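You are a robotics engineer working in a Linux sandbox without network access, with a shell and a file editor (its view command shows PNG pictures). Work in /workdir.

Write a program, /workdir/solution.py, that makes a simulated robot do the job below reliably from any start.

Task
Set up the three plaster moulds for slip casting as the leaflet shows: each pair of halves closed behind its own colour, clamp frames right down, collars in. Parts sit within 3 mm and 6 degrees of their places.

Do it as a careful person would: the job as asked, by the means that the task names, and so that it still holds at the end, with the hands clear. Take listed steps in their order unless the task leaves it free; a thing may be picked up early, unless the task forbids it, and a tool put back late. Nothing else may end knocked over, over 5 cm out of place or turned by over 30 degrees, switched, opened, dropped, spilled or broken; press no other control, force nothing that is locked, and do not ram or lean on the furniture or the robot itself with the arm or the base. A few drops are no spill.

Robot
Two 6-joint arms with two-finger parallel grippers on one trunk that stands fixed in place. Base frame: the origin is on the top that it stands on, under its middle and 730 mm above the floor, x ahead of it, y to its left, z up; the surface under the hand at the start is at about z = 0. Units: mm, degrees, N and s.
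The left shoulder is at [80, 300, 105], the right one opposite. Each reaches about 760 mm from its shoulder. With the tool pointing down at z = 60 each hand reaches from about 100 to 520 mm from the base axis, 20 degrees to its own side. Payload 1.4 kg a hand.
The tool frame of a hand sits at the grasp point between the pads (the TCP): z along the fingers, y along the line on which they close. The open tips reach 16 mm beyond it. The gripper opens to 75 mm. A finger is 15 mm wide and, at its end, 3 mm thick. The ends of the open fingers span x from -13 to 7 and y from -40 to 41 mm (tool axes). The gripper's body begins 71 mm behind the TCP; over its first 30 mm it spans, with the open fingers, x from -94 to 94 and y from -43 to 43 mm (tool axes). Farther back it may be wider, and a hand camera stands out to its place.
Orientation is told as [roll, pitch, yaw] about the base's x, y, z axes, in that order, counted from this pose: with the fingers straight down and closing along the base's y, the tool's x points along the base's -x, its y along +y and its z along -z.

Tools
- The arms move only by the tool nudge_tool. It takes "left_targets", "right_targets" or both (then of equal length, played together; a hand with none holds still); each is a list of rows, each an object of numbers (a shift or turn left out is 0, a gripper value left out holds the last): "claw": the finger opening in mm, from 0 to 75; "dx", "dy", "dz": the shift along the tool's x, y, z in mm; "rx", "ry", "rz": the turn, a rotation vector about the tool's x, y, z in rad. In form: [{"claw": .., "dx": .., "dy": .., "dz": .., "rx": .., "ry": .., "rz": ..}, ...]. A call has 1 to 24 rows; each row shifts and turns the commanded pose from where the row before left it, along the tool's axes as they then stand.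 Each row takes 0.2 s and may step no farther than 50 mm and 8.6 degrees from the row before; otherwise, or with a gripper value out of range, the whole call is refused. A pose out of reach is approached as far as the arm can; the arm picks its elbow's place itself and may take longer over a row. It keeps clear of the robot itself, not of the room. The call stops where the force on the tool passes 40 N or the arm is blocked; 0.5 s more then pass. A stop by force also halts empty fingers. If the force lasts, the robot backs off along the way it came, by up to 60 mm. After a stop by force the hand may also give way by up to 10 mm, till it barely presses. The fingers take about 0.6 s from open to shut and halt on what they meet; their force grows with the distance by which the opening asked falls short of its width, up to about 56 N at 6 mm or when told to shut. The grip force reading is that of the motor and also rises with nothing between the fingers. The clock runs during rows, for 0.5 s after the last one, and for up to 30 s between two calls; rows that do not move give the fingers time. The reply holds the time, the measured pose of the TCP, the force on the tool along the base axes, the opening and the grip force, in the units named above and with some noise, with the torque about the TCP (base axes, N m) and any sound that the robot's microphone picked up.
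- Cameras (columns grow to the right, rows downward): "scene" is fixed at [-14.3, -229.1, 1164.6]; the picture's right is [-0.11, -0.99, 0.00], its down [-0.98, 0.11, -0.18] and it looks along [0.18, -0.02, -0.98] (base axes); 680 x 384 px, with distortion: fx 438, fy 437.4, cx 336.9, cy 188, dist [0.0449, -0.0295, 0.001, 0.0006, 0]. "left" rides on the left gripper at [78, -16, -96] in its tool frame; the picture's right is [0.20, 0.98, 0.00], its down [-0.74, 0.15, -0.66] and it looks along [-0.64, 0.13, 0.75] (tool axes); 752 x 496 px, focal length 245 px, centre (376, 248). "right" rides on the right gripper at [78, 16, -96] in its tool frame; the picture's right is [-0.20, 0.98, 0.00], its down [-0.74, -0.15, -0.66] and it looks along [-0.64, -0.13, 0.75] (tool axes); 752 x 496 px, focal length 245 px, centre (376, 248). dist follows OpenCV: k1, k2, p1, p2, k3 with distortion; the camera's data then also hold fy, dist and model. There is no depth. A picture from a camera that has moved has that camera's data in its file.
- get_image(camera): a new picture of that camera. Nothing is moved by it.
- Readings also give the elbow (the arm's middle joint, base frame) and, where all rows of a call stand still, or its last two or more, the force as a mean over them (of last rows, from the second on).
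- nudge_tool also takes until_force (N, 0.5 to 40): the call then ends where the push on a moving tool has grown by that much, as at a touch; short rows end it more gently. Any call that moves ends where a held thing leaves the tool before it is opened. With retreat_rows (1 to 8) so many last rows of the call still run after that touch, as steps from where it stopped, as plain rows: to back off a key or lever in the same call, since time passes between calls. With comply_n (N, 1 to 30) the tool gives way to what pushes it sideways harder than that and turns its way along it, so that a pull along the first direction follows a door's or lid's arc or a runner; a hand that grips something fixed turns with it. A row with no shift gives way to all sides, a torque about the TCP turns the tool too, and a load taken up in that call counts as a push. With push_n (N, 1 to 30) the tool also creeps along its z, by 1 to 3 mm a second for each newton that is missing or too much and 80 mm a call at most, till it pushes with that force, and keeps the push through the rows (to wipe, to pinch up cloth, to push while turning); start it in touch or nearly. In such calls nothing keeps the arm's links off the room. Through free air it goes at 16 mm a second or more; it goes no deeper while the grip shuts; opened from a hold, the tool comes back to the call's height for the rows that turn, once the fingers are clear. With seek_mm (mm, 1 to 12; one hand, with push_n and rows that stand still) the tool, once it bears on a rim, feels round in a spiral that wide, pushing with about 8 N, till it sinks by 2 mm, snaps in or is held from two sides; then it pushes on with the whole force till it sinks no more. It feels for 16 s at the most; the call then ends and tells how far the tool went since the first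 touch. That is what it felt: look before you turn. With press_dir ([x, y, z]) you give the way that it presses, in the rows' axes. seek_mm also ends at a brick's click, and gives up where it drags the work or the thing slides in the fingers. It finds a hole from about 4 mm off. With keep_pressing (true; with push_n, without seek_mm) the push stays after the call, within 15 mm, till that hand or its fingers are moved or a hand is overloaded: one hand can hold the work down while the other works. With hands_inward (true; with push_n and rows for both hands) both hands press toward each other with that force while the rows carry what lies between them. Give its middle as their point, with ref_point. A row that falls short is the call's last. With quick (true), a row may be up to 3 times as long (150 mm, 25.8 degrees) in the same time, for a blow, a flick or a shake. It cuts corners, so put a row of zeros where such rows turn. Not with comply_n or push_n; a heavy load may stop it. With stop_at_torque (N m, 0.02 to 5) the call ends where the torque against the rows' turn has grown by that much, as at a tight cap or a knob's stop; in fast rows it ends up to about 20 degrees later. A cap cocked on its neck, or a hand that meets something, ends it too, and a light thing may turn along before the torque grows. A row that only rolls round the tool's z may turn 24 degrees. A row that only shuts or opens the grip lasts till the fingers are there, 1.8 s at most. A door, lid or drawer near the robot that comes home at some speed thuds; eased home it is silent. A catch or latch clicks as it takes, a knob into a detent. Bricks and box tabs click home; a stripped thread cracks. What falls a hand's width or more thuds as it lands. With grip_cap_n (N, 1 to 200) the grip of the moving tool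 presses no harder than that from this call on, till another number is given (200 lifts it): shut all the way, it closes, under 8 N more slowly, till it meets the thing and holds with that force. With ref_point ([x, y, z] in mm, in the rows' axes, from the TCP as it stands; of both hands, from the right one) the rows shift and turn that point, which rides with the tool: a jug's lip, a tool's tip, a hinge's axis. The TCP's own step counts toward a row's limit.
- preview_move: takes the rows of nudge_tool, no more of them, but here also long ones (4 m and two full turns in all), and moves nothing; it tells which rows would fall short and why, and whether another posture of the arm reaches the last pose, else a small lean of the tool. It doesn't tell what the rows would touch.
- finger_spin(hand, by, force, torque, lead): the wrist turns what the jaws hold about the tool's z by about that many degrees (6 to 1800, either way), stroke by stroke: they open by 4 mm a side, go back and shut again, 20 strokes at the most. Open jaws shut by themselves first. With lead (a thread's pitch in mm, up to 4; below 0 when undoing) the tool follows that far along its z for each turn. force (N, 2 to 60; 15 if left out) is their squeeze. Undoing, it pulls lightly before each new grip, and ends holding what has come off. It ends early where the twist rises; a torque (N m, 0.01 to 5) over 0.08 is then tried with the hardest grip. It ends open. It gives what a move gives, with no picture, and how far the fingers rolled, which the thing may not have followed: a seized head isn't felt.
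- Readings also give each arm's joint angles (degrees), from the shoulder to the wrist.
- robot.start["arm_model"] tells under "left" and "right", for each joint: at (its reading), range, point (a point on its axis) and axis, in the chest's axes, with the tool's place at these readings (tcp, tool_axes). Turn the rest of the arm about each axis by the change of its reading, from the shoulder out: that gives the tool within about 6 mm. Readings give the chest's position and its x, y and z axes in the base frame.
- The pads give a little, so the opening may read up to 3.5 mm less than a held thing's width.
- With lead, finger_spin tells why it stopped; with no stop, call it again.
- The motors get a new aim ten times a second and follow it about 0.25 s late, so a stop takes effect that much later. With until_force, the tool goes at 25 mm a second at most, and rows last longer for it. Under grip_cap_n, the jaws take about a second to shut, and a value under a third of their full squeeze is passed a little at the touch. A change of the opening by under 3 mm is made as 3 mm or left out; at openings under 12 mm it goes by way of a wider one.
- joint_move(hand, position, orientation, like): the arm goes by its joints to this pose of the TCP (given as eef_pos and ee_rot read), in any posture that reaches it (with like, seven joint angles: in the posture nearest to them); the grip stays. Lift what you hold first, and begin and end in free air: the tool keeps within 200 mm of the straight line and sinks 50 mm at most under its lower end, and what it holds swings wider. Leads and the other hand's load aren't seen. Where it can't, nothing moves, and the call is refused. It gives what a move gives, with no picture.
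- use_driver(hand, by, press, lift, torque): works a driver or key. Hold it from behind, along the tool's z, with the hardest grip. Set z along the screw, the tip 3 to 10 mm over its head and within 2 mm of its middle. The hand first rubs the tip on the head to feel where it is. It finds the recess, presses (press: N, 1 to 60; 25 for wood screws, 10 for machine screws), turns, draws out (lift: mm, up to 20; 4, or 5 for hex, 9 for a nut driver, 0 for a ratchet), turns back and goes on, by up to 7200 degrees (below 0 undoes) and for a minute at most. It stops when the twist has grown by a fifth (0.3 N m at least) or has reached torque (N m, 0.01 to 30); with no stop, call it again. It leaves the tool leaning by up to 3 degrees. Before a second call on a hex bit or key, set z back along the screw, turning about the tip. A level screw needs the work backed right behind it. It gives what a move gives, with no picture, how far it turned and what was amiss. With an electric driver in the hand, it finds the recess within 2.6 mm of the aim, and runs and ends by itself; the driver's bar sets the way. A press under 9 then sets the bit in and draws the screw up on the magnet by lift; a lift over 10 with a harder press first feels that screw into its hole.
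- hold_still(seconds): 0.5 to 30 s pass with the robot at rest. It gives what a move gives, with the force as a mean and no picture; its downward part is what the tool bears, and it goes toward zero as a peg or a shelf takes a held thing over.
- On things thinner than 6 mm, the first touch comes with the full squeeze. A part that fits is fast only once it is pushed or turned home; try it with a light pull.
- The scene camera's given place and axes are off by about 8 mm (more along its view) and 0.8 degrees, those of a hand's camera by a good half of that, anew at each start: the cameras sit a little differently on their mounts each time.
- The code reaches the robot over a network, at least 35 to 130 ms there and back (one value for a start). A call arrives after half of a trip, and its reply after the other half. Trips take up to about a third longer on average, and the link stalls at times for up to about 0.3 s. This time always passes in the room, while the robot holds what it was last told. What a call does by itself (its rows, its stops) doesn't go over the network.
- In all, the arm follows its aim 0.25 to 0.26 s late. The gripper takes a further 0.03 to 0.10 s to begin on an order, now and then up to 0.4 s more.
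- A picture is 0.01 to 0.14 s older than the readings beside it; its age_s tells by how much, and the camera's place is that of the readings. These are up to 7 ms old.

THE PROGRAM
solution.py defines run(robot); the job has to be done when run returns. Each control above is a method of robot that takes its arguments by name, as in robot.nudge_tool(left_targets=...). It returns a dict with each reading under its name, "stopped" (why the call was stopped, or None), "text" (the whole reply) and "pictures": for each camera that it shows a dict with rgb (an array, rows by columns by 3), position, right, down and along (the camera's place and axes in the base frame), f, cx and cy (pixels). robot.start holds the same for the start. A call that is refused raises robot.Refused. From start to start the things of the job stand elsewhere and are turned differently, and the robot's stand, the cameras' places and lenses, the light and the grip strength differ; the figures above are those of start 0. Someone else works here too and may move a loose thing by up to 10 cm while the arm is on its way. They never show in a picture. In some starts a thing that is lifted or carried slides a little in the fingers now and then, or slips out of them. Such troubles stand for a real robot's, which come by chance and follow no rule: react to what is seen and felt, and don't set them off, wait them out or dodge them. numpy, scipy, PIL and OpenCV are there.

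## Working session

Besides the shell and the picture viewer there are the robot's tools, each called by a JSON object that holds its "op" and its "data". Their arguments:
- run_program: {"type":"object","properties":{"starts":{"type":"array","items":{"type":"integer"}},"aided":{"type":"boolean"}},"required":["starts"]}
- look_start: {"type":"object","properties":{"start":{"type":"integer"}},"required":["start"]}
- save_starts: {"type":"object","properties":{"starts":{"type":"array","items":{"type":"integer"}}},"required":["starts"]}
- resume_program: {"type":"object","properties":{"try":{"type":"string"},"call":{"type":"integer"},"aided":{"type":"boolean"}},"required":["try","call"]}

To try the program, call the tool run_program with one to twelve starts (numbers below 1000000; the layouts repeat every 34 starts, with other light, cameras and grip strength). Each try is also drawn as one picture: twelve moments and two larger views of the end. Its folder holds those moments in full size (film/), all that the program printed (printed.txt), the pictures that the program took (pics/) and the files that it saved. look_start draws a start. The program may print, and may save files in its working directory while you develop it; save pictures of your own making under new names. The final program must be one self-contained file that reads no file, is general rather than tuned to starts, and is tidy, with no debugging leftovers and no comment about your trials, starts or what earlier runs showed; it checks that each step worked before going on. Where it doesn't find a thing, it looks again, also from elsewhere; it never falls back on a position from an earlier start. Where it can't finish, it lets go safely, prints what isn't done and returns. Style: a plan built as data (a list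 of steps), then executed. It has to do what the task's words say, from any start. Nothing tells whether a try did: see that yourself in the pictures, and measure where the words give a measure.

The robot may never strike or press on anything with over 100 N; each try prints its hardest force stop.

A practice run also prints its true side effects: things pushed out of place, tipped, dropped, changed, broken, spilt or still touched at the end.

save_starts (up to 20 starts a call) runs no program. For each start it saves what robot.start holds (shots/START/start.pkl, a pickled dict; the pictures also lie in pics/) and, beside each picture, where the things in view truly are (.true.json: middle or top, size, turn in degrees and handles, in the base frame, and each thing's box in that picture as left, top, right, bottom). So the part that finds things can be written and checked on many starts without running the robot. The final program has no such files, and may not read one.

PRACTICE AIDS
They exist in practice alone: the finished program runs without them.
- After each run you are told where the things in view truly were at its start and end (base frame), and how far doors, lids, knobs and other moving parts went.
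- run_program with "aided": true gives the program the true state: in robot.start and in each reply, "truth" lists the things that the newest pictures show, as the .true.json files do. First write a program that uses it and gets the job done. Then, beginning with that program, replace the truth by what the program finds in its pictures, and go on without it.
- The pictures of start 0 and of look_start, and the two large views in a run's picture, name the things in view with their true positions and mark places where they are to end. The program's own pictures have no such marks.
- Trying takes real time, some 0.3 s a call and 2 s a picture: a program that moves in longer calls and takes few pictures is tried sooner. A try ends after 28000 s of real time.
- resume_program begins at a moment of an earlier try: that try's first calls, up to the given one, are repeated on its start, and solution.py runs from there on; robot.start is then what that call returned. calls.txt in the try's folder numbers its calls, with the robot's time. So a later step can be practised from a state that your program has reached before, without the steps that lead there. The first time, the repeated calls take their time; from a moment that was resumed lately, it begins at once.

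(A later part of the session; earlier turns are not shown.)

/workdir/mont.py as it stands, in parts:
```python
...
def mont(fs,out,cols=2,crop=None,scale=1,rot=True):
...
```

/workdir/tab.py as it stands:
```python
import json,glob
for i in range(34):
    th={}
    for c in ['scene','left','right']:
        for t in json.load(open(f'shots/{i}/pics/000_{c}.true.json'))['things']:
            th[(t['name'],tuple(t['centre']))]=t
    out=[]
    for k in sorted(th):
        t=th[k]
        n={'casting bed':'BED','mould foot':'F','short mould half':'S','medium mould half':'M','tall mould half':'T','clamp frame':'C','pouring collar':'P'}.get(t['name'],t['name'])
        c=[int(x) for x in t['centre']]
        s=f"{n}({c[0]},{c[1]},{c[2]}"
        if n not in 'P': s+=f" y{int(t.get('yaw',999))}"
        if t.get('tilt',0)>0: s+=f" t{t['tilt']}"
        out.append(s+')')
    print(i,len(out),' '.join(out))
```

```bash
cd /workdir && cat src/c_fit.py && cat dev.py common.py kin0.py head0.py && cat P.json
```

```text
# ---------------------------------------------------------------- fitting shapes to pictures

def blocked(planes, eye, points, margin=0.3):
    """Which of the points a convex body hides from the eye."""
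    at_eye = planes[:, :3] @ eye + planes[:, 3] + margin
    at_point = points @ planes[:, :3].T + planes[:, 3] + margin
    with np.errstate(divide="ignore", invalid="ignore"):
        crossing = at_eye / (at_eye - at_point)
    enters = np.where(at_eye > 0, np.where(at_point > 0, 2.0, crossing), 0).max(1)
    leaves = np.where((at_eye <= 0) & (at_point > 0), crossing, 1).min(1)
    return enters < leaves


def visible_edges(shape, eye):
    """Points, tangents and weights of the edges that show from an eye given in the shape's axes."""
    view = unit(eye - shape.points)
    a, b = (view * shape.faces).sum(1), (view * shape.others).sum(1)
    front, back = np.maximum(a, b), np.minimum(a, b)
    rim = back < 0.0
    keep = (front > 0.12) & (rim | ((back > 0.15) & (shape.weights > 0)))
    points, tangents, weights = shape.points[keep], shape.tangents[keep], np.abs(shape.weights[keep])
    for radius, low, high in shape.barrels:
        reach = math.hypot(eye[0], eye[1])
        if reach > radius + 1:
            heights = np.linspace(low + 2, high - 2, 5)
            for turn in math.atan2(eye[1], eye[0]) + np.array([-1, 1]) * math.acos(radius / reach):
                points = np.vstack([points, [(radius * math.cos(turn), radius * math.sin(turn), z) for z in heights]])
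                tangents, weights = np.vstack([tangents, np.tile(Z, (5, 1))]), np.r_[weights, np.ones(5)]
    hidden = np.zeros(len(points), bool)
    for planes in shape.planes:
        hidden |= blocked(planes, eye, points)
    return points[~hidden], tangents[~hidden], weights[~hidden]


PAD = 48


class Picture:
    def __init__(self, data):
        self.rgb = np.asarray(data["rgb"])
        self.smooth = cv2.GaussianBlur(self.rgb.astype(np.float32), (0, 0), 0.7)
        self.f, self.middle = data["f"], np.array([data["cx"], data["cy"]]) - 0.5
        self.size = np.array(self.rgb.shape[1::-1])
        u, _, vt = np.linalg.svd(np.column_stack([data["right"], data["down"], data["along"]]))
        self.camera = pose(data["position"], u @ vt)
        self.free = np.ones(self.rgb.shape[:2], bool)
        self.responses = None

    def painted(self, solids, seen, grow=0):
        """A mask of where convex solids show."""
        mask = np.zeros(self.rgb.shape[:2], np.uint8)
        for corners in solids:
            there = apply(seen, corners)
            if there[:, 2].min() > 5:
                outline = cv2.convexHull(self.pixels(there).clip(-9000, 9000).astype(np.float32))
                cv2.fillConvexPoly(mask, (outline * 8).round().astype(np.int32), 1, shift=3)
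        if grow:
            mask = cv2.dilate(mask, cv2.getStructuringElement(cv2.MORPH_ELLIPSE, (2 * grow + 1, 2 * grow + 1)))
        return mask > 0

    def edge_maps(self):
        """For eight directions, how clearly an edge with that normal passes near each pixel."""
        if self.responses is None:
            image = cv2.GaussianBlur(self.smooth, (0, 0), 0.7)
            gx, gy = (cv2.Sobel(image, -1, *order, scale=1 / 8) for order in ((1, 0), (0, 1)))
            add = np.ones((1, 3), np.float32)
            xx, xy, yy = (cv2.transform(a, add) for a in (gx * gx, gx * gy, gy * gy))
            least = 1.2 + 0.003 * cv2.transform(image, add)
            strength = np.clip((np.sqrt(xx + yy) / least - 1) / 2.5, 0, 1) * self.free
            maps = []
            for turn in np.arange(8) * math.pi / 8:
                c, s = math.cos(turn), math.sin(turn)
                share = (c * c * xx + 2 * c * s * xy + s * s * yy) / (xx + yy + 1e-6)
                share *= share
                maps.append(cv2.GaussianBlur(strength * share * share, (0, 0), 1.0))
            maps = np.array(maps)
            self.responses = np.pad(maps - 0.6 * maps.mean(0), ((0, 0), (PAD, PAD), (PAD, PAD)))
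        return self.responses

    def slide(self, shape, seen, reach, hiders=(), most=140):
        """Slides the shape's outline over the picture; gives the best score and the pose that goes with it."""
        _, pixels, normals, weights = self.edges(shape, seen, hiders)
        if len(pixels) < 12:
            return 0.0, seen
        every = 1 + len(pixels) // most
        pixels, normals, weights = pixels[::every], normals[::every], weights[::every].astype(np.float32)
        reach = int(min(reach, PAD))
        kinds = np.round(np.arctan2(normals[:, 1], normals[:, 0]) / (math.pi / 8)).astype(int) % 8
        cells = pixels.round().astype(int) + PAD - reach
        windows = np.lib.stride_tricks.sliding_window_view(self.edge_maps(), (2 * reach + 1,) * 2, (1, 2))
        scores = np.tensordot(weights / weights.sum(), windows[kinds, cells[:, 1], cells[:, 0]], 1)
        row, column = np.unravel_index(scores.argmax(), scores.shape)
        middle = pixels.mean(0)
        before, after = self.rays(np.array([middle, middle + (column - reach, row - reach)]))
        depth = apply(seen, shape.centre)[2]
        return float(scores[row, column]), shifted(seen, (after - before) * depth)

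    def rays(self, pixels):
        return np.column_stack([(pixels - self.middle) / self.f, np.ones(len(pixels))])

    def pixels(self, points):
        """Where points, given in the camera's axes, show."""
        return self.f * points[:, :2] / np.maximum(points[:, 2:], 1.0) + self.middle

    def shows(self, pixels):
        inside = ((pixels > 3) & (pixels < self.size - 4)).all(1)
        cells = np.where(inside[:, None], pixels, 0).round().astype(int)
        return inside & self.free[cells[:, 1], cells[:, 0]]

    def edges(self, shape, seen, hiders=()):
        """The model's edge points (own axes) with their pixels, image normals and weights."""
        points, tangents, weights = visible_edges(shape, inv(seen)[:3, 3])
        there = apply(seen, points)
        pixels = self.pixels(there)
        keep = self.shows(pixels) & (there[:, 2] > 20)
        for other, place in hiders:
            back = inv(place)
            for planes in other.planes:
                keep &= ~blocked(planes, back[:3, 3], apply(back, there), 0.5)
        along = self.pixels(apply(seen, points + tangents)) - pixels
        weights = weights * np.minimum(1, np.linalg.norm(along, axis=1) * shape.spacing / 3)
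        normals = unit(along[:, ::-1] * (1, -1))
        return points[keep], pixels[keep], normals[keep], weights[keep]

    def search(self, pixels, normals, reach, count=3):
        """The strongest steps in colour across each edge point: offsets in pixels and strengths from 0 to 1."""
        steps = np.arange(-reach - 2, reach + 3)
        profile = 0
        for side in (-1.3, 0, 1.3):
            at = (pixels + side * normals[:, ::-1] * (1, -1))[:, None] + steps[:, None] * normals[:, None]
            profile = profile + cv2.remap(self.smooth, at.astype(np.float32), None, cv2.INTER_CUBIC,
                                          borderMode=cv2.BORDER_REPLICATE) / 3
        slope = np.linalg.norm(profile[:, 2:] - profile[:, :-2], axis=2) / 2
        before, here, after = slope[:, :-2], slope[:, 1:-1], slope[:, 2:]
        least = 1.5 + 0.012 * profile[:, 2:-2].mean(2)
        peaks = np.where((here > before) & (here >= after) & (here > least), here, 0)
        where = steps[2:-2] + (before - after) / np.minimum(2 * (before - 2 * here + after), -1e-6)
        best = np.argsort(-peaks, axis=1)[:, :count]
        peaks, least, where = (np.take_along_axis(a, best, 1) for a in (peaks, least, where))
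        strength = np.clip((peaks - least) / (3 * least), 0, 1) * np.sqrt(peaks / np.maximum(peaks[:, :1], 1e-6))
        return np.where(peaks > 0, where, 0), strength

    def slopes(self, points, seen, normals):
        """How far each point moves along its image normal for a step of the pose in the camera's axes."""
        there = apply(seen, points)
        scale = self.f / there[:, 2:]
        pull = np.column_stack([normals, -(normals * there[:, :2]).sum(1) / there[:, 2]]) * scale
        return np.hstack([pull, np.cross(there - seen[:3, 3], pull)])


@dataclass
class Fit:
    seen: np.ndarray          # the thing's pose in the camera's axes
    info: np.ndarray          # how sharply the picture alone fixes that pose
    pull: np.ndarray          # the picture's pull away from it, where a prior held it back
    support: float            # the share of its visible edges that were found
    length: float             # the weight of its visible edges


def fit_shape(picture, shape, seen, prior=None, hiders=(), reaches=(6, 4, 2, 2), keep=None):
    """Moves a pose until the shape's edges lie on the picture's. The prior is (pose, information)."""
    anchor, stiffness = prior or (seen, np.diag([1 / 30 ** 2] * 3 + [1 / (20 * DEG) ** 2] * 3))
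    for reach in reaches:
        points, pixels, normals, weights = picture.edges(shape, seen, hiders)
        if len(points) < 8:
            return Fit(seen, np.zeros((6, 6)), np.zeros(6), 0.0, 0.0)
        where, strength = picture.search(pixels, normals, reach)
        for width in (0.6 * reach, 0.4 * reach, 0.3 * reach):
            moved = ((picture.pixels(apply(seen, points)) - pixels) * normals).sum(1)
            gaps = where - moved[:, None]
            belief = strength * np.exp(-0.5 * (gaps / width) ** 2)
            choice = belief.argmax(1)[:, None]
            gaps, belief = np.take_along_axis(gaps, choice, 1)[:, 0], np.take_along_axis(belief, choice, 1)[:, 0]
            slopes = picture.slopes(points, seen, normals)
            weighted = slopes.T * (belief * weights / max(1.0, 0.3 * reach) ** 2)
            info, pull = weighted @ slopes, weighted @ gaps
            step = np.linalg.solve(info + stiffness, pull + stiffness @ offset(seen, anchor))
            seen = stepped(seen, step)
    found = np.sqrt(strength) * np.exp(-0.5 * ((where - moved[:, None]) / 0.9) ** 2)
    if keep is not None: keep.update(points=points,pixels=pixels,normals=normals,gaps=gaps+moved,w=belief*weights)
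    return Fit(seen, info, pull - info @ step, float(found.max(1) @ weights / weights.sum()), float(weights.sum()))


def find_mount(picture, hand, opening, given):
    """The camera's true pose on its hand, from where the fingers show; given is its nominal pose."""
    shape, seen = finger_shape(hand, opening), inv(given)
    prior = seen, np.diag([1 / 5.0 ** 2] * 3 + [1 / (0.3 * DEG) ** 2] * 3)
    tries = [picture.slide(shape, shifted(seen, depth * Z), 26) for depth in range(-15, 16, 3)]
    fit = fit_shape(picture, shape, max(tries, key=lambda t: t[0])[1], prior, reaches=(5, 3, 2, 2))
    return inv(fit.seen), fit
import glob,json,os,pickle,time
from PIL import Image
for _f in sorted(glob.glob('/workdir/src/*.py')): exec(compile(open(_f).read(),_f,'exec'))
np.set_printoptions(precision=2,suppress=True,linewidth=170)
def loadpic(f):
    d=json.load(open(f[:-4]+'.json'));d['rgb']=np.array(Image.open(f).convert('RGB'));return d
def overlay(pic,items,scale=4,r=None,size=None):
    """items: (shape,seen). returns upright crop"""
    px=np.vstack([pic.edges(s,T)[1] for s,T in items])
    if r=='full': x0,y0,x1,y1=0,0,pic.size[0],pic.size[1]
    else:
        c=(px.min(0)+px.max(0))/2 if len(px) else pic.size/2
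        r=r or (int((px.max(0)-px.min(0)).max()/2+10) if len(px) else 100)
        x0,y0=(c-r).astype(int);x1,y1=x0+2*r,y0+2*r
        if size: scale=size/(2*r)
    im=np.array(Image.fromarray(pic.rgb).crop((x0,y0,x1,y1)).resize((round((x1-x0)*scale),round((y1-y0)*scale)),Image.BICUBIC))
    for p in px: cv2.circle(im,tuple(np.round(((p-(x0,y0)+0.5)*scale-0.5)*4).astype(int).tolist()),4 if scale>1.5 else 2,(0,255,255),-1,cv2.LINE_AA,2)
    return np.ascontiguousarray(im[::-1,::-1])
def sheet(ims,out,cols=4,labels=None):
    h=max(i.shape[0] for i in ims);w=max(i.shape[1] for i in ims)
    M=np.zeros((h*((len(ims)+cols-1)//cols),w*cols,3),np.uint8)
    for k,i in enumerate(ims):
        i=i.copy()
        if labels: cv2.putText(i,labels[k],(3,13),0,0.45,(0,255,0),1,cv2.LINE_AA)
        M[k//cols*h:k//cols*h+i.shape[0],k%cols*w:k%cols*w+i.shape[1]]=i
    Image.fromarray(M).save(out)
def truths(start):
    th={}
    for c in ['scene','left','right']:
        for t in json.load(open(f'/workdir/shots/{start%34}/pics/000_{c}.true.json'))['things']: th[(t['name'],tuple(t['centre']))]=t
    return list(th.values())
exec(open('dev.py').read())
P=dict(hs=22,rn=10,u=25,top=23,ch=4,rb=15,sx=-17.5,sw=3,sl=16,bz=6.5,bw=2.5,bl=21,fh=18,r0=15,r1=13,fi=25.5,cz=8,ci=17,pw=29,pd=29,pitch=104,fl=10,my=-37,ml=20,mw=6)
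if os.path.exists('P.json'): P=json.load(open('P.json'))
def mk(name,P):
    if name=='casting bed': return bed_shape(P)
    if name=='mould foot': return foot_shape(P)
    if name=='clamp frame': return frame_shape(P)
    if name=='pouring collar': return collar_shape(P)
    if 'half' in name: return half_shape(*{'short':(46,'red'),'mediu':(58,'green'),'tall ':(70,'blue')}[name[:5]],P)
def tpose(t,s):
    c=s.centre.copy()
    if 'half' in t['name']: c[0]=-12.5
    if 'collar' in t['name']: c[2]=13
    R=rot(Z*(t['yaw']+(180 if 'half' in t['name'] else 0))*DEG)
    return pose(np.array(t['centre'])-R@c,R)
from kin0 import rpy
def nominal(h):
    MR=np.array([[-0.2028,-0.7386,-0.6429,78.2],[0.9792,-0.153,-0.1332,16.2],[0,-0.6565,0.7543,-96.0],[0,0,0,1]])
    u,_,vt=np.linalg.svd(MR[:3,:3]);MR[:3,:3]=u@vt
    return MR if h=='right' else np.diag([1.,-1,1,1])@MR@np.diag([-1.,1,1,1])
def runpics(r):
    L=json.load(open(r+'/log.json'));fs=sorted(glob.glob(r+'/pics/*t.png'))[2:]
    return list(zip(fs,[L[i-1] for i,e in enumerate(L) if e['kind']=='pic'])),L[0]
import numpy as np
from scipy.spatial.transform import Rotation as Rot
R0=np.diag([-1.,1,-1])
def rpy(r): return Rot.from_euler('xyz',r,degrees=True).as_matrix()@R0
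def to_rpy(R): return Rot.from_matrix(R@R0).as_euler('xyz',degrees=True)
def rv(v): return Rot.from_rotvec(v).as_matrix()
def lg(R): return Rot.from_matrix(R).as_rotvec()
class Kin:
    def __init__(s,m,chest=(0,0,105.)):
        idx=[0,1,3,4,5,6]
        s.q0=np.radians(np.array(m['at'])[idx]); s.lim=np.radians(np.array(m['range'])[idx])
        s.pt=np.array(m['point'])[idx]+chest; a=np.array(m['axis'])[idx]; s.ax=a/np.linalg.norm(a,axis=1)[:,None]
        s.p0=np.array(m['tcp'])+chest; u,_,vt=np.linalg.svd(np.array(m['tool_axes']).T); s.R0=u@vt
    def fk(s,q,jac=False):
        R=np.eye(3);t=np.zeros(3);A=[];P=[]
        for i in range(6):
            A.append(R@s.ax[i]);P.append(R@s.pt[i]+t)
            Ri=rv(s.ax[i]*(q[i]-s.q0[i]))
            t=t+R@(s.pt[i]-Ri@s.pt[i]);R=R@Ri
        p=R@s.p0+t;Rt=R@s.R0
        if jac:
            A=np.array(A);P=np.array(P)
            return p,Rt,np.vstack([np.cross(A,p-P).T,A.T]),P
        return p,Rt
    def ik(s,p,R,q=None):
        q=(s.q0 if q is None else q).copy()
        for it in range(60):
            pp,RR,J,_=s.fk(q,True)
            e=np.r_[p-pp,200*lg(R@RR.T)];J[3:]*=200
            if np.linalg.norm(e)<0.01:break
            d=J.T@np.linalg.solve(J@J.T+25*np.eye(6),e)
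            q+=d*min(1,0.4/np.abs(d).max())
        return q,np.linalg.norm(e)
import numpy as np, json
from scipy.spatial.transform import Rotation as Rot
R0=np.diag([-1.,1,-1])
def rpy(r): return Rot.from_euler('xyz',r,degrees=True).as_matrix()@R0
class X:
    def __init__(s,robot):
        s.robot=robot
        s.cmd={h:[np.array(robot.start[h+'_eef_pos']),rpy(robot.start[h+'_ee_rot'])] for h in('left','right')}
        s.log=[];s.rec('start',None,robot.start)
    def rec(s,kind,h,o,**k):
        s.log.append(dict({a:v for a,v in o.items() if a not in('pictures','text')},kind=kind,hand=h,cmd=None if h is None else list(s.cmd[h]),**k))
    def save(s): json.dump(s.log,open('log.json','w'),default=lambda a:np.asarray(a).tolist())
    def rows(s,h,p,r,claw=None,step=35):
        p=np.array(p,float);R=rpy(r);p0,Rc=s.cmd[h]
        w=Rot.from_matrix(Rc.T@R).as_rotvec()
        n=int(max(np.linalg.norm(p-p0)/step,np.degrees(np.linalg.norm(w))/8))+1
        rows=[]
        for i in range(n):
            d=Rc.T@(p-p0)/n
            row=dict(dx=d[0],dy=d[1],dz=d[2],rx=w[0]/n,ry=w[1]/n,rz=w[2]/n)
            if claw is not None: row['claw']=claw
            rows.append(row);Rc=Rc@Rot.from_rotvec(w/n).as_matrix()
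        s.cmd[h]=[p,R]
        return rows
    def go(s,h,p,r,claw=None,step=35,tag='',**kw):
        rows=s.rows(h,p,r,claw,step)
        for i in range(0,len(rows),24): o=s.robot.nudge_tool(**{h+'_targets':rows[i:i+24]},**kw)
        s.rec('go',h,o,tag=tag,text=o['text'])
        return o
    def pic(s,h):
        o=s.robot.get_image(camera=h)
        s.rec('pic',h,o,campos=o['pictures'][h]['position'])
        return o
{"hs": 22.62319833105581, "rn": 10.547505495519761, "u": 24.992940560379814, "top": 23.281308392321034, "ch": 3.41618590701525, "rb": 14.833173019702276, "sx": -18.183113012889244, "sw": 3.139568329515132, "sl": 17.879890175737103, "bz": 5.326428133425261, "bw": 3.267024596845492, "bl": 21.994424264858587, "fh": 17.65958464150367, "r0": 15.025669932776646, "r1": 13.05675802692378, "fi": 25.772500017997885, "cz": 9.127451909991578, "ci": 16.801017062993783, "pw": 29.0, "pd": 29.0, "pitch": 104.8580250257141, "fl": 11.98054006703804, "my": -35.5919465734833, "ml": 21.976587375469084, "mw": 5.460701588221788}
```

```bash
cd /workdir && cat t_fitall.py t_kin.py; python tab.py | head -60; cat mont.py
```

```text
exec(open('common.py').read())
if __name__=='__main__':
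  out={};ims=[];lab=[]
  for r in sorted(glob.glob('runs/008*')):
    st=int(r.split('start')[1]);pl,s0=runpics(r);th=[t for t in truths(st) if mk(t['name'],P)];sh=[mk(t['name'],P) for t in th]
    mount={};obs=[]
    for f,e in pl:
        h=e['hand'];pic=Picture(loadpic(f));c=e[h+'_grip_width']
        if h not in mount:
            mount[h],ft=find_mount(pic,h,c,nominal(h));print(r,h,offset(nominal(h),mount[h])*[1,1,1,57,57,57],ft.support)
        pic=Picture(loadpic(f));pic.free=~pic.painted(gripper_solids(c),inv(mount[h]),3)
        tool=pic.camera@inv(nominal(h));cam=tool@mount[h];items=[]
        for j,(t,s) in enumerate(zip(th,sh)):
            if t['tilt']>20: continue
            seen=inv(cam)@tpose(t,s)
            if norm(seen[:3,3])>380 or seen[2,3]<40: continue
            if pic.edges(s,seen)[3].sum()<50: continue
            best=None
            for d in(-12,0,12):
              for a in(-4,0,4):
                sc,T=pic.slide(s,stepped(seen,np.r_[unit(seen[:3,3])*d,inv(cam)[:3,2]*a*DEG]),36)
                if best is None or sc>best[0]: best=(sc,T)
            ft=fit_shape(pic,s,best[1],reaches=(8,6,4,3,2,2))
            obs.append(dict(f=f,h=h,j=j,name=t['name'],fit=vars(ft),tool=tool,mount=mount[h],e=e,sc=best[0]));items.append((s,ft.seen))
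        if st==9 and len(ims)<6 and items and int(f[-13:-10] if h=='right' else 0)%5==0: ims.append(overlay(pic,items,1,'full'))
    out[st]=dict(obs=obs,th=th,s0=s0)
    for n in sorted({o['name'] for o in obs}): print(n,np.percentile([o['fit']['support'] for o in obs if o['name']==n],[10,50,90]))
  pickle.dump(out,open('obs.pkl','wb'));sheet(ims[:4],'v/a.png',2)
exec(open('common.py').read())
from kin0 import Kin
D=pickle.load(open('obs.pkl','rb'));res={}
for st,d in D.items():
    obs=[o for o in d['obs'] if o['fit']['support']>(0.7) and o['fit']['length']>60]
    fs=sorted({o['f'] for o in obs});th=d['th'];sh=[mk(t['name'],P) for t in th]
    O=[tpose(t,s) for t,s in zip(th,sh)];O0=list(O);first={o['f']:o for o in obs}
    C=[first[f]['tool']@first[f]['mount'] for f in fs];C0=list(C);n=len(O)
    for it in range(12):
        N=6*(n+len(fs));H=np.zeros((N,N));b=np.zeros(N)
        for j in range(n):
            tl=th[j]['tilt']>0
            W=np.diag([1/3**2]*3+[1/(15*DEG)**2]*2+[1/(5*DEG)**2]) if tl else np.diag([1/.35**2]*2+[1/.15**2]+[1/(.1*DEG)**2]*2+[1/(.35*DEG)**2])
            if 'collar' in th[j]['name']: W[2,2]=1/.3**2
            H[6*j:6*j+6,6*j:6*j+6]+=W;b[6*j:6*j+6]+=W@offset(O[j],O0[j])
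        for i in range(len(fs)):
            k=6*(n+i);W=np.diag([1/20**2]*3+[1/(5*DEG)**2]*3);H[k:k+6,k:k+6]+=W;b[k:k+6]+=W@offset(C[i],C0[i])
        chi=[]
        for o in obs:
            i=fs.index(o['f']);j=o['j'];pred=inv(C[i])@O[j];R=np.kron(np.eye(2),C[i][:3,:3].T)
            m=o['fit']['seen']
            if 'collar' in o['name']: m=pose(m[:3,3],aligning(pred[:3,2],m[:3,2])@pred[:3,:3])
            r=offset(pred,m);J=np.zeros((6,N));J[:,6*j:6*j+6]=R;J[:,6*(n+i):6*(n+i)+6]=-R@lever(O[j][:3,3]-C[i][:3,3])
            W=o['fit']['info'];c=r@W@r;chi.append(c);W=W/(1+c/(3000 if it<3 else 30))
            H+=J.T@W@J;b+=J.T@W@r
        x=np.linalg.solve(H,b);O=[stepped(O[j],x[6*j:6*j+6]) for j in range(n)];C=[stepped(C[i],x[6*(n+i):6*(n+i)+6]) for i in range(len(fs))]
    Cov=np.linalg.inv(H);print(st,'chi',np.percentile(chi,[25,50,75,90,97]))
    for i,f in enumerate(fs):
        o=first[f];h=o['h'];k=Kin(d['s0']['arm_model'][h]);q=np.radians(np.array(o['e'][h+'_joint angles'])[[0,1,3,4,5,6]])
        true=C[i]@inv(o['mount']);e=offset(o['tool'],true);cv=Cov[6*(n+i):6*(n+i)+6,6*(n+i):6*(n+i)+6];L=lever(true[:3,3]-C[i][:3,3]);cv=L@cv@L.T
        p,R,J,_=k.fk(q,True);Re=o['tool'][:3,:3]
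        res.setdefault((st,h),[]).append(dict(q=q,e=e,cov=cv,J=J,tool=o['tool'],true=true,ent=o['e'],fk=pose(p,R)))
        if st==9 and np.sqrt(np.trace(cv[:3,:3]))<1.5: print(h[0],np.degrees(q).round().astype(int),e[:3].round(1),(e[3:]/DEG).round(1),'tool',(Re.T@e[:3]).round(1),(Re.T@e[3:]/DEG).round(1),'dq',(np.linalg.solve(J,e)/DEG).round(1))
pickle.dump(res,open('kinres.pkl','wb'))
0 16 BED(108,-158,17 y169 t3) C(184,-578,17 y-91) C(384,-587,17 y-91) C(386,-492,17 y-91) M(294,43,38 y-91) M(308,-645,38 y33) F(104,-34,17 y43 t8) F(170,-659,18 y78 t12) F(178,159,19 y15 t13) P(377,111,22) P(385,-131,22) P(394,23,22) S(196,-37,32 y-105) S(285,-539,32 y-91) T(192,-464,44 y-72) T(260,139,44 y10)
1 16 BED(204,26,18 y126) C(255,-280,17 y-90) C(455,-285,17 y-90) C(463,-177,17 y100) M(199,-366,35 y-33 t13) M(339,354,38 y121) F(174,425,18 y10 t11) F(247,233,21 y15) F(338,-337,21 y-92) P(442,420,22) P(455,250,22) P(455,325,22) S(356,-174,32 y-139) S(361,276,32 y-59) T(120,-178,35 y-105) T(368,465,41 y-130 t16)
2 16 BED(243,45,18 y6) C(249,-345,17 y-90) C(449,-351,17 y-90) C(464,-271,17 y105) M(285,-447,29 y-127) M(552,382,15 y-164 t90) F(187,-245,21 y-116) F(197,329,21 y147) F(260,215,21 y141) P(446,345,22) P(450,259,22) P(469,107,22) S(166,159,29 y-57 t12) S(266,-266,32 y169) T(150,-375,39 y67 t10) T(334,425,14 y-113 t88)
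3 16 BED(230,183,18 y-89) C(233,-147,17 y-89) C(432,-54,17 y-89) C(433,-149,17 y-89) M(324,478,38 y-89) M(349,-187,38 y-151) F(181,403,21 y-30) F(204,-18,21 y-178) F(222,587,20 y-172 t16) P(423,536,22) P(424,461,22) P(430,360,22) rust red t-shirt(307,-397,44 y999) S(325,418,32 y91) T(294,-264,15 y158 t90) T(330,543,44 y68)
4 16 BED(287,85,18 y-173) C(255,-230,17 y-90) C(455,-235,17 y-90) C(455,-140,17 y-90) M(301,357,38 y6) M(412,-358,29 y-97) F(165,-262,17 y-106 t9) F(180,480,19 y-62 t11) F(183,330,19 y-136 t12) P(447,459,22) P(455,375,22) P(466,231,22) S(75,-99,23 y-101) S(133,201,23 y-133) T(293,-369,35 y-79) T(351,496,44 y-36)
5 16 BED(271,62,18 y-81) C(275,-286,17 y-171) C(455,-285,17 y-90) C(455,-190,17 y-90) M(316,-423,29 y-107) M(355,343,38 y-90) F(168,284,17 y37 t9) F(230,445,21 y28) mould parts board(355,50,5 y-90) P(455,325,22) P(458,418,22) P(465,257,22) S(355,284,32 y90) S(377,-260,32 y29) T(72,-157,35 y48) T(355,401,44 y-90)
6 16 BED(276,-39,18 y-24) C(255,-330,17 y-90) C(455,-335,17 y-90) C(455,-240,17 y-90) M(355,293,38 y-90) M(363,-297,38 y77) F(54,145,12 y-6) F(219,-220,21 y-16) F(253,408,19 y97 t14) P(455,275,22) P(466,343,22) P(468,119,22) S(210,-427,15 y84 t90) S(355,234,32 y90) T(355,351,44 y-90) T(363,-449,35 y57)
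7 16 BED(209,-5,18 y50) C(255,-330,17 y-90) C(455,-335,17 y-90) C(455,-240,17 y-90) M(226,-422,34 y0 t12) M(355,293,38 y-90) F(173,380,18 y47 t9) F(199,211,21 y11) mould parts board(355,0,5 y-90) P(455,200,22) P(455,275,22) P(455,350,22) S(355,-289,32 y-90) S(355,234,32 y90) T(298,370,44 y-8) T(354,-380,44 y-16)
8 16 BED(230,2,18 y171) C(205,-280,17 y-90) C(405,-190,17 y-90) C(427,-289,17 y-143) M(305,-256,38 y-134) M(305,343,38 y-90) F(-9,137,12 y5) F(120,433,17 y-137 t9) F(205,-138,21 y117) mould parts board(305,50,5 y-90) P(405,400,22) P(419,153,22) P(420,327,22) S(212,-367,29 y-129 t12) S(227,255,32 y153) T(305,401,44 y-90)
9 16 BED(282,10,18 y-5) C(255,-280,17 y-90) C(455,-285,17 y-90) C(455,-190,17 y-90) M(355,343,38 y-90) M(396,-370,34 y49 t13) F(166,201,16 y92 t10) F(176,-174,18 y140 t10) F(197,392,21 y-1) P(450,388,22) P(458,461,13 t3) P(471,262,22) S(355,-259,32 y-2) S(355,284,32 y90) T(154,-385,35 y-161) T(372,432,44 y6)
10 16 BED(265,-51,18 y-161) C(255,-330,17 y-90) C(455,-335,17 y-90) C(455,-240,17 y-90) M(309,302,38 y-89) M(372,-240,38 y133) F(257,388,21 y-130) F(315,235,21 y89) F(349,-443,12 y-66) P(440,384,22) P(446,157,22) P(455,275,22) S(165,151,28 y-130 t10) S(170,-376,29 y-126 t11) T(230,-222,44 y-97) T(568,343,15 y-157 t90)
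11 16 BED(286,-53,18 y87) C(253,-326,17 y-90) C(453,-330,17 y-90) C(453,-235,17 y-90) M(322,-435,15 y95 t90) M(350,298,38 y-90) F(163,75,17 y170 t9) F(169,-252,17 y157 t10) F(177,356,19 y101 t14) P(442,370,22) P(450,280,22) P(451,205,22) S(82,126,23 y23) S(366,-299,32 y15) T(219,-453,15 y78 t90) T(350,356,44 y-90)
12 16 BED(234,-61,18 y144) C(255,-330,17 y-90) C(455,-335,17 y-90) C(455,-240,17 y-90) M(347,-453,29 y-161) M(355,293,38 y-90) F(131,138,12 y12) F(179,356,18 y-95 t13) F(214,-420,17 y-85 t11) P(455,200,22) P(455,275,22) P(472,391,22) S(301,185,32 y103) S(373,-299,32 y70) T(223,-249,44 y75) T(378,391,44 y46)
13 16 BED(236,124,18 y151) C(255,-180,17 y-90) C(455,-185,17 y-90) C(455,-90,17 y-90) M(239,-276,34 y3 t11) M(355,443,38 y-90) F(175,359,18 y-127 t10) F(223,-43,21 y-10) F(234,541,21 y-142) P(455,425,22) P(455,500,22) P(470,271,22) S(272,393,32 y16) S(368,-279,23 y78) T(330,538,44 y-170) T(373,-161,44 y-131)
14 16 BED(192,-122,18 y172) C(242,-521,17 y24) C(455,-535,17 y-90) C(471,-463,17 y-177) M(355,93,38 y-90) M(386,-610,35 y-119 t13) F(167,120,17 y2 t10) F(175,30,18 y-87 t12) F(176,-439,18 y-176 t12) P(442,-79,22) P(448,68,22) P(455,150,22) S(269,13,32 y63) S(330,-438,32 y-49) T(255,-652,14 y120 t87) T(355,151,44 y-90)
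15 16 BED(244,227,18 y-60) C(255,-130,17 y-90) C(455,-116,17 y13) C(455,-40,17 y-90) M(355,493,38 y-90) M(416,-267,29 y88) F(164,499,17 y168 t9) F(255,435,21 y-90) F(265,-20,21 y-117) P(449,612,13 t3) P(460,373,22) P(469,440,22) S(278,-246,23 y2) S(355,434,32 y90) T(325,576,44 y55) T(355,-26,44 y90)
16 16 BED(222,97,18 y90) C(255,-230,17 y-90) C(455,-235,17 y-90) C(455,-140,17 y-90) M(240,-359,29 y-130) M(355,393,38 y-90) F(213,331,21 y156) F(220,468,21 y-26) F(362,-322,17 y-88 t10) mould parts board(355,100,5 y-90) P(455,375,22) P(455,450,22) P(465,265,22) S(355,334,32 y90) T(355,-126,44 y90) T(379,476,44 y-155)
17 16 BED(288,185,18 y49) C(251,-144,17 y164) C(455,-135,17 y-90) C(455,-40,17 y-90) M(194,-250,14 y99 t86) M(355,493,38 y-90) F(211,607,19 y4 t15) F(289,395,21 y-129) F(380,-271,12 y-179) P(455,400,22) P(455,475,22) P(464,577,22) S(165,422,23 y177) S(338,-40,32 y48) T(98,-28,35 y150) T(355,551,44 y-90)
18 16 BED(296,171,18 y-180) C(255,-130,17 y-90) C(455,-40,17 y-90) C(464,-118,17 y167) M(304,-255,29 y1) M(351,460,38 y-87) F(157,337,16 y72 t8) F(224,560,21 y75) F(251,-3,21 y22) P(442,593,22) P(453,529,22) P(455,400,22) S(164,-154,28 y44 t10) S(228,426,32 y95) T(130,24,35 y-16) T(315,561,44 y-67)
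19 16 BED(236,65,18 y17) C(255,-330,17 y-90) C(443,-223,17 y-3) C(455,-335,17 y-90) M(417,-448,29 y-46) M(560,367,14 y-153 t86) F(174,357,17 y-91 t12) F(235,235,21 y58) F(264,-460,12 y-74) P(455,200,22) P(455,275,22) P(455,350,22) S(344,-304,32 y170) S(355,234,32 y90) T(169,-345,40 y-135 t12) T(378,384,44 y-179)
20 16 BED(245,6,18 y-164) C(228,-348,17 y-91) C(424,-337,17 y-93) C(431,-263,17 y-91) M(282,-449,34 y159 t10) M(349,260,38 y-33) F(143,-235,17 y-100 t10) F(166,316,18 y150 t11) F(267,206,21 y-55) P(435,375,22) P(441,177,22) P(443,252,22) S(72,153,23 y-147) S(323,-269,32 y-56) T(316,350,44 y109) T(405,-476,15 y145 t90)
21 16 BED(269,124,18 y167) C(239,-132,17 y-89) C(438,-40,17 y-89) C(439,-135,17 y-89) M(330,492,38 y-89) F(148,439,18 y38 t9) F(237,567,21 y-135) mould parts board(334,199,5 y-89) P(430,550,22) P(431,315,22) P(437,422,22) rust red t-shirt(307,-397,44 y999) S(226,396,32 y9) S(402,-238,23 y-126) T(330,550,44 y-89) T(337,-28,44 y91)
22 16 BED(267,43,18 y7) C(241,-221,17 y-90) C(440,-130,17 y-90) C(441,-225,17 y-90) M(150,-243,33 y-25 t10) M(331,413,38 y-38) F(182,198,21 y-48) F(217,-86,21 y-15) F(225,379,21 y-165) P(420,225,22) P(432,393,22) P(439,460,22) S(278,268,32 y90) S(356,-286,32 y-86) T(315,-191,44 y-170) T(334,504,44 y50)
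23 16 BED(163,29,16 y81 t5) C(255,-330,17 y-90) C(455,-335,17 y-90) C(455,-240,17 y-90) M(411,-446,14 y76 t87) M(513,312,38 y11) F(191,376,21 y-153) F(255,235,21 y-90) F(267,-212,21 y47) P(437,360,22) P(455,200,22) P(455,275,22) S(294,77,32 y-75) S(380,-243,32 y4) T(254,-436,35 y-123) T(319,451,14 y-98 t87)
24 16 BED(220,-75,18 y141) C(241,-430,17 y-90) C(441,-437,17 y-90) C(452,-335,17 y156) M(323,-482,38 y-5) M(346,192,38 y-90) F(166,118,18 y139 t10) F(212,261,21 y-127) F(269,-342,21 y-96) mould parts board(344,-101,5 y-90) P(430,38,22) P(446,173,22) P(446,248,22) S(345,132,32 y90) T(346,250,44 y-90) T(364,-386,44 y-131)
25 16 BED(255,-39,18 y2) C(249,-328,17 y-90) C(463,-234,17 y-177) C(468,-331,17 y-163) M(347,296,38 y-90) M(357,-254,38 y-73) F(178,-226,19 y4 t16) F(256,405,20 y-18 t15) F(260,222,21 y57) P(437,389,22) P(447,278,22) P(455,164,22) S(241,69,32 y-39) S(327,-452,23 y-112) T(232,-418,41 y-49 t12) T(346,354,44 y-90)
26 16 BED(274,83,18 y-155) C(284,-249,17 y102) C(447,-147,17 y-89) C(448,-242,17 y-89) M(338,385,38 y-89) M(361,-245,38 y-52) F(156,-146,17 y-155 t8) F(204,477,21 y74) F(253,249,21 y-122) P(435,242,22) P(437,443,22) P(438,368,22) S(161,-249,28 y-109 t10) S(339,325,32 y91) T(368,-140,44 y178) T(376,487,44 y170)
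27 16 BED(230,102,18 y92) C(255,-230,17 y-90) C(437,-220,17 y107) C(455,-140,17 y-90) M(168,-144,34 y-83 t12) M(355,393,38 y-90) F(168,453,17 y103 t10) F(253,-313,18 y-64 t11) F(355,322,21 y59) P(459,365,22) P(463,187,22) P(480,452,22) S(147,307,15 y43 t90) S(346,-231,32 y-112) T(323,475,44 y24) T(355,-126,44 y90)
28 16 BED(191,125,18 y171) C(252,-288,17 y-90) C(451,-197,17 y-90) C(452,-292,17 y-90) M(347,336,38 y-90) M(395,-426,29 y-152) F(165,325,17 y-90 t12) F(171,-221,18 y117 t10) F(248,277,21 y-90) P(447,393,22) P(448,318,22) P(455,148,22) S(332,-255,32 y27) S(348,276,32 y90) T(277,-170,44 y104) T(361,438,44 y30)
29 16 BED(235,167,18 y-174) C(255,-230,17 y-90) C(455,-235,17 y-90) C(455,-140,17 y-90) M(355,393,38 y-90) M(374,-215,38 y166) F(179,-220,18 y-4 t14) F(180,340,19 y-36 t11) F(243,489,21 y145) P(447,516,16 t36) P(450,266,22) P(455,375,22) rust red t-shirt(307,-497,44 y999) S(280,305,32 y30) T(356,490,44 y2) T(376,-125,44 y23)
30 16 BED(296,-153,18 y-180) C(250,-546,17 y-90) C(450,-550,17 y-90) C(450,-455,17 y-90) M(94,-558,29 y-56) M(349,78,38 y-90) F(199,6,21 y-124) F(237,144,21 y36) F(396,-643,17 y116 t8) P(445,-59,22) P(449,60,22) P(449,135,22) S(344,-437,32 y-22) S(349,18,32 y90) T(253,-668,15 y70 t90) T(333,172,44 y44)
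31 16 BED(253,87,18 y-93) C(255,-230,17 y-90) C(455,-235,17 y-90) C(455,-140,17 y-90) M(355,393,38 y-90) M(374,-290,38 y172) F(237,447,21 y64) F(266,-312,18 y-94 t13) F(267,302,21 y-72) P(439,454,22) P(449,264,22) P(463,365,22) S(62,168,34 y149) S(355,-189,32 y-90) T(355,-126,44 y90) T(355,451,44 y-90)
32 16 BED(280,24,18 y40) C(255,-330,17 y-90) C(455,-335,17 y-90) C(455,-240,17 y-90) M(355,293,38 y-90) M(396,-453,29 y176) F(224,-196,21 y-154) F(244,384,21 y-120) F(255,235,21 y-90) P(455,200,22) P(455,275,22) P(455,350,22) S(231,-425,28 y124 t11) S(355,234,32 y90) T(352,391,44 y-117) T(355,-226,44 y90)
33 16 BED(283,83,18 y76) C(255,-230,17 y-90) C(451,-153,17 y-139) C(455,-235,17 y-90) M(355,-256,38 y90) M(355,393,38 y-90) F(217,342,21 y49) F(256,-327,17 y144 t8) mould parts board(355,100,5 y-90) P(451,191,22) P(467,341,22) P(474,450,22) S(118,126,23 y-38) S(355,-189,32 y-90) T(309,552,15 y-82 t90) T(355,-126,44 y90)
import sys,glob
from PIL import Image,ImageDraw
def mont(fs,out,cols=2,crop=None,scale=1,rot=True):
    ims=[]
    for f in fs:
        im=Image.open(f).convert('RGB')
        if rot and 'scene' not in f: im=im.rotate(180)
        if crop: im=im.crop(crop)
        if scale!=1: im=im.resize((int(im.width*scale),int(im.height*scale)),Image.LANCZOS)
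        ImageDraw.Draw(im).text((3,3),f.split('/')[-1],fill=(0,255,0))
        ims.append(im)
    w=max(i.width for i in ims);h=max(i.height for i in ims)
    M=Image.new('RGB',(w*cols,h*((len(ims)+cols-1)//cols)))
    for i,im in enumerate(ims): M.paste(im,((i%cols)*w,(i//cols)*h))
    M.save(out)
def crops(items,out,cols=4,size=380,rot=True):
    ims=[]
    for f,x,y,r in items:
        im=Image.open(f).convert('RGB')
        if rot and 'scene' not in f: im=im.rotate(180)
        im=im.crop((x-r,y-r,x+r,y+r)).resize((size,size),Image.BICUBIC)
        ImageDraw.Draw(im).text((3,3),'%s %d %d %d'%(f.split('/')[-1],x,y,r),fill=(0,255,0))
        ims.append(im)
    M=Image.new('RGB',(size*cols,size*((len(ims)+cols-1)//cols)))
    for i,im in enumerate(ims): M.paste(im,((i%cols)*size,(i//cols)*size))
    M.save(out)
```

View /workdir/start0/pics/000_scene.png

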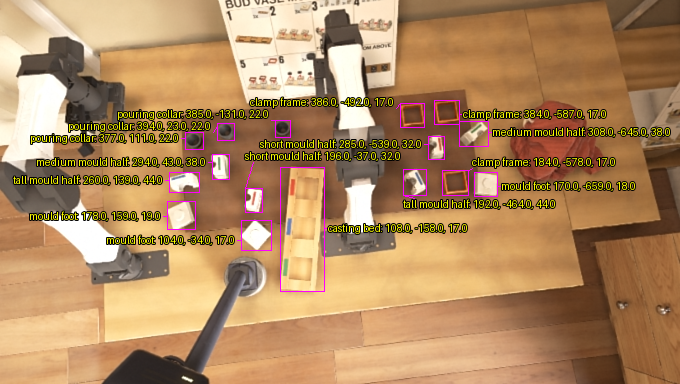

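```bash
cd /workdir && ls v runs runs/008_start9 | head -100; cat runs/008_start9/calls.txt | head -20
```

```text
runs:
002_start1
004_start0
005_start0
006_start32
007_start7
008_start11
008_start23
008_start6
008_start9

runs/008_start9:
calls.txt
film
film.png
log.json
pics
printed.txt
solution.py

v:
a.png
b.png
c.png
sheet0.png
sheet1.png
sheet2.png
sheet3.png
sheet4.png
sheet5.png
1 1.6 s nudge_tool
2 2.4 s nudge_tool
3 2.5 s get_image
4 3.5 s nudge_tool
5 3.5 s get_image
6 4.5 s nudge_tool
7 4.6 s get_image
8 5.6 s nudge_tool
9 5.7 s get_image
10 6.7 s nudge_tool
11 6.7 s get_image
12 8.5 s nudge_tool
13 8.6 s get_image
14 10.6 s nudge_tool
15 10.7 s get_image
16 12.7 s nudge_tool
17 12.7 s get_image
18 17.1 s nudge_tool
19 17.2 s get_image
20 19.2 s nudge_tool
```

```bash
cd /workdir && ls runs/005_start0/pics runs/006_start32/pics runs/002_start1/pics | grep png | head -80; python -c "
from mont import *
import glob
fs=sorted(glob.glob('runs/002_start1/pics/*.png'))
print(fs)
"
```

```text
000_left.png
000_right.png
000_scene.png
000_left.png
000_right.png
000_scene.png
002_right.png
004_right.png
006_right.png
009_right.png
011_right.png
013_right.png
017_right.png
019_right.png
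021_right.png
023_right.png
026_right.png
028_right.png
030_right.png
033_right.png
035_right.png
037_right.png
039_right.png
042_right.png
044_right.png
046_right.png
000_left.png
000_right.png
000_scene.png
003_right.png
008_right.png
013_right.png
018_right.png
023_right.png
028_left.png
031_left.png
034_left.png
037_left.png
040_left.png
042_left.png
043_right.png
046_left.png
047_right.png
049_left.png
050_right.png
['runs/002_start1/pics/000_left.png', 'runs/002_start1/pics/000_right.png', 'runs/002_start1/pics/000_scene.png']
```

```bash
cd /workdir && python -c "
from mont import *
import glob
fs=sorted(glob.glob('runs/005_start0/pics/*right.png'))[1:13]
mont(fs,'v/a.png',3,scale=0.7)
"
```

```text
(no output)
```

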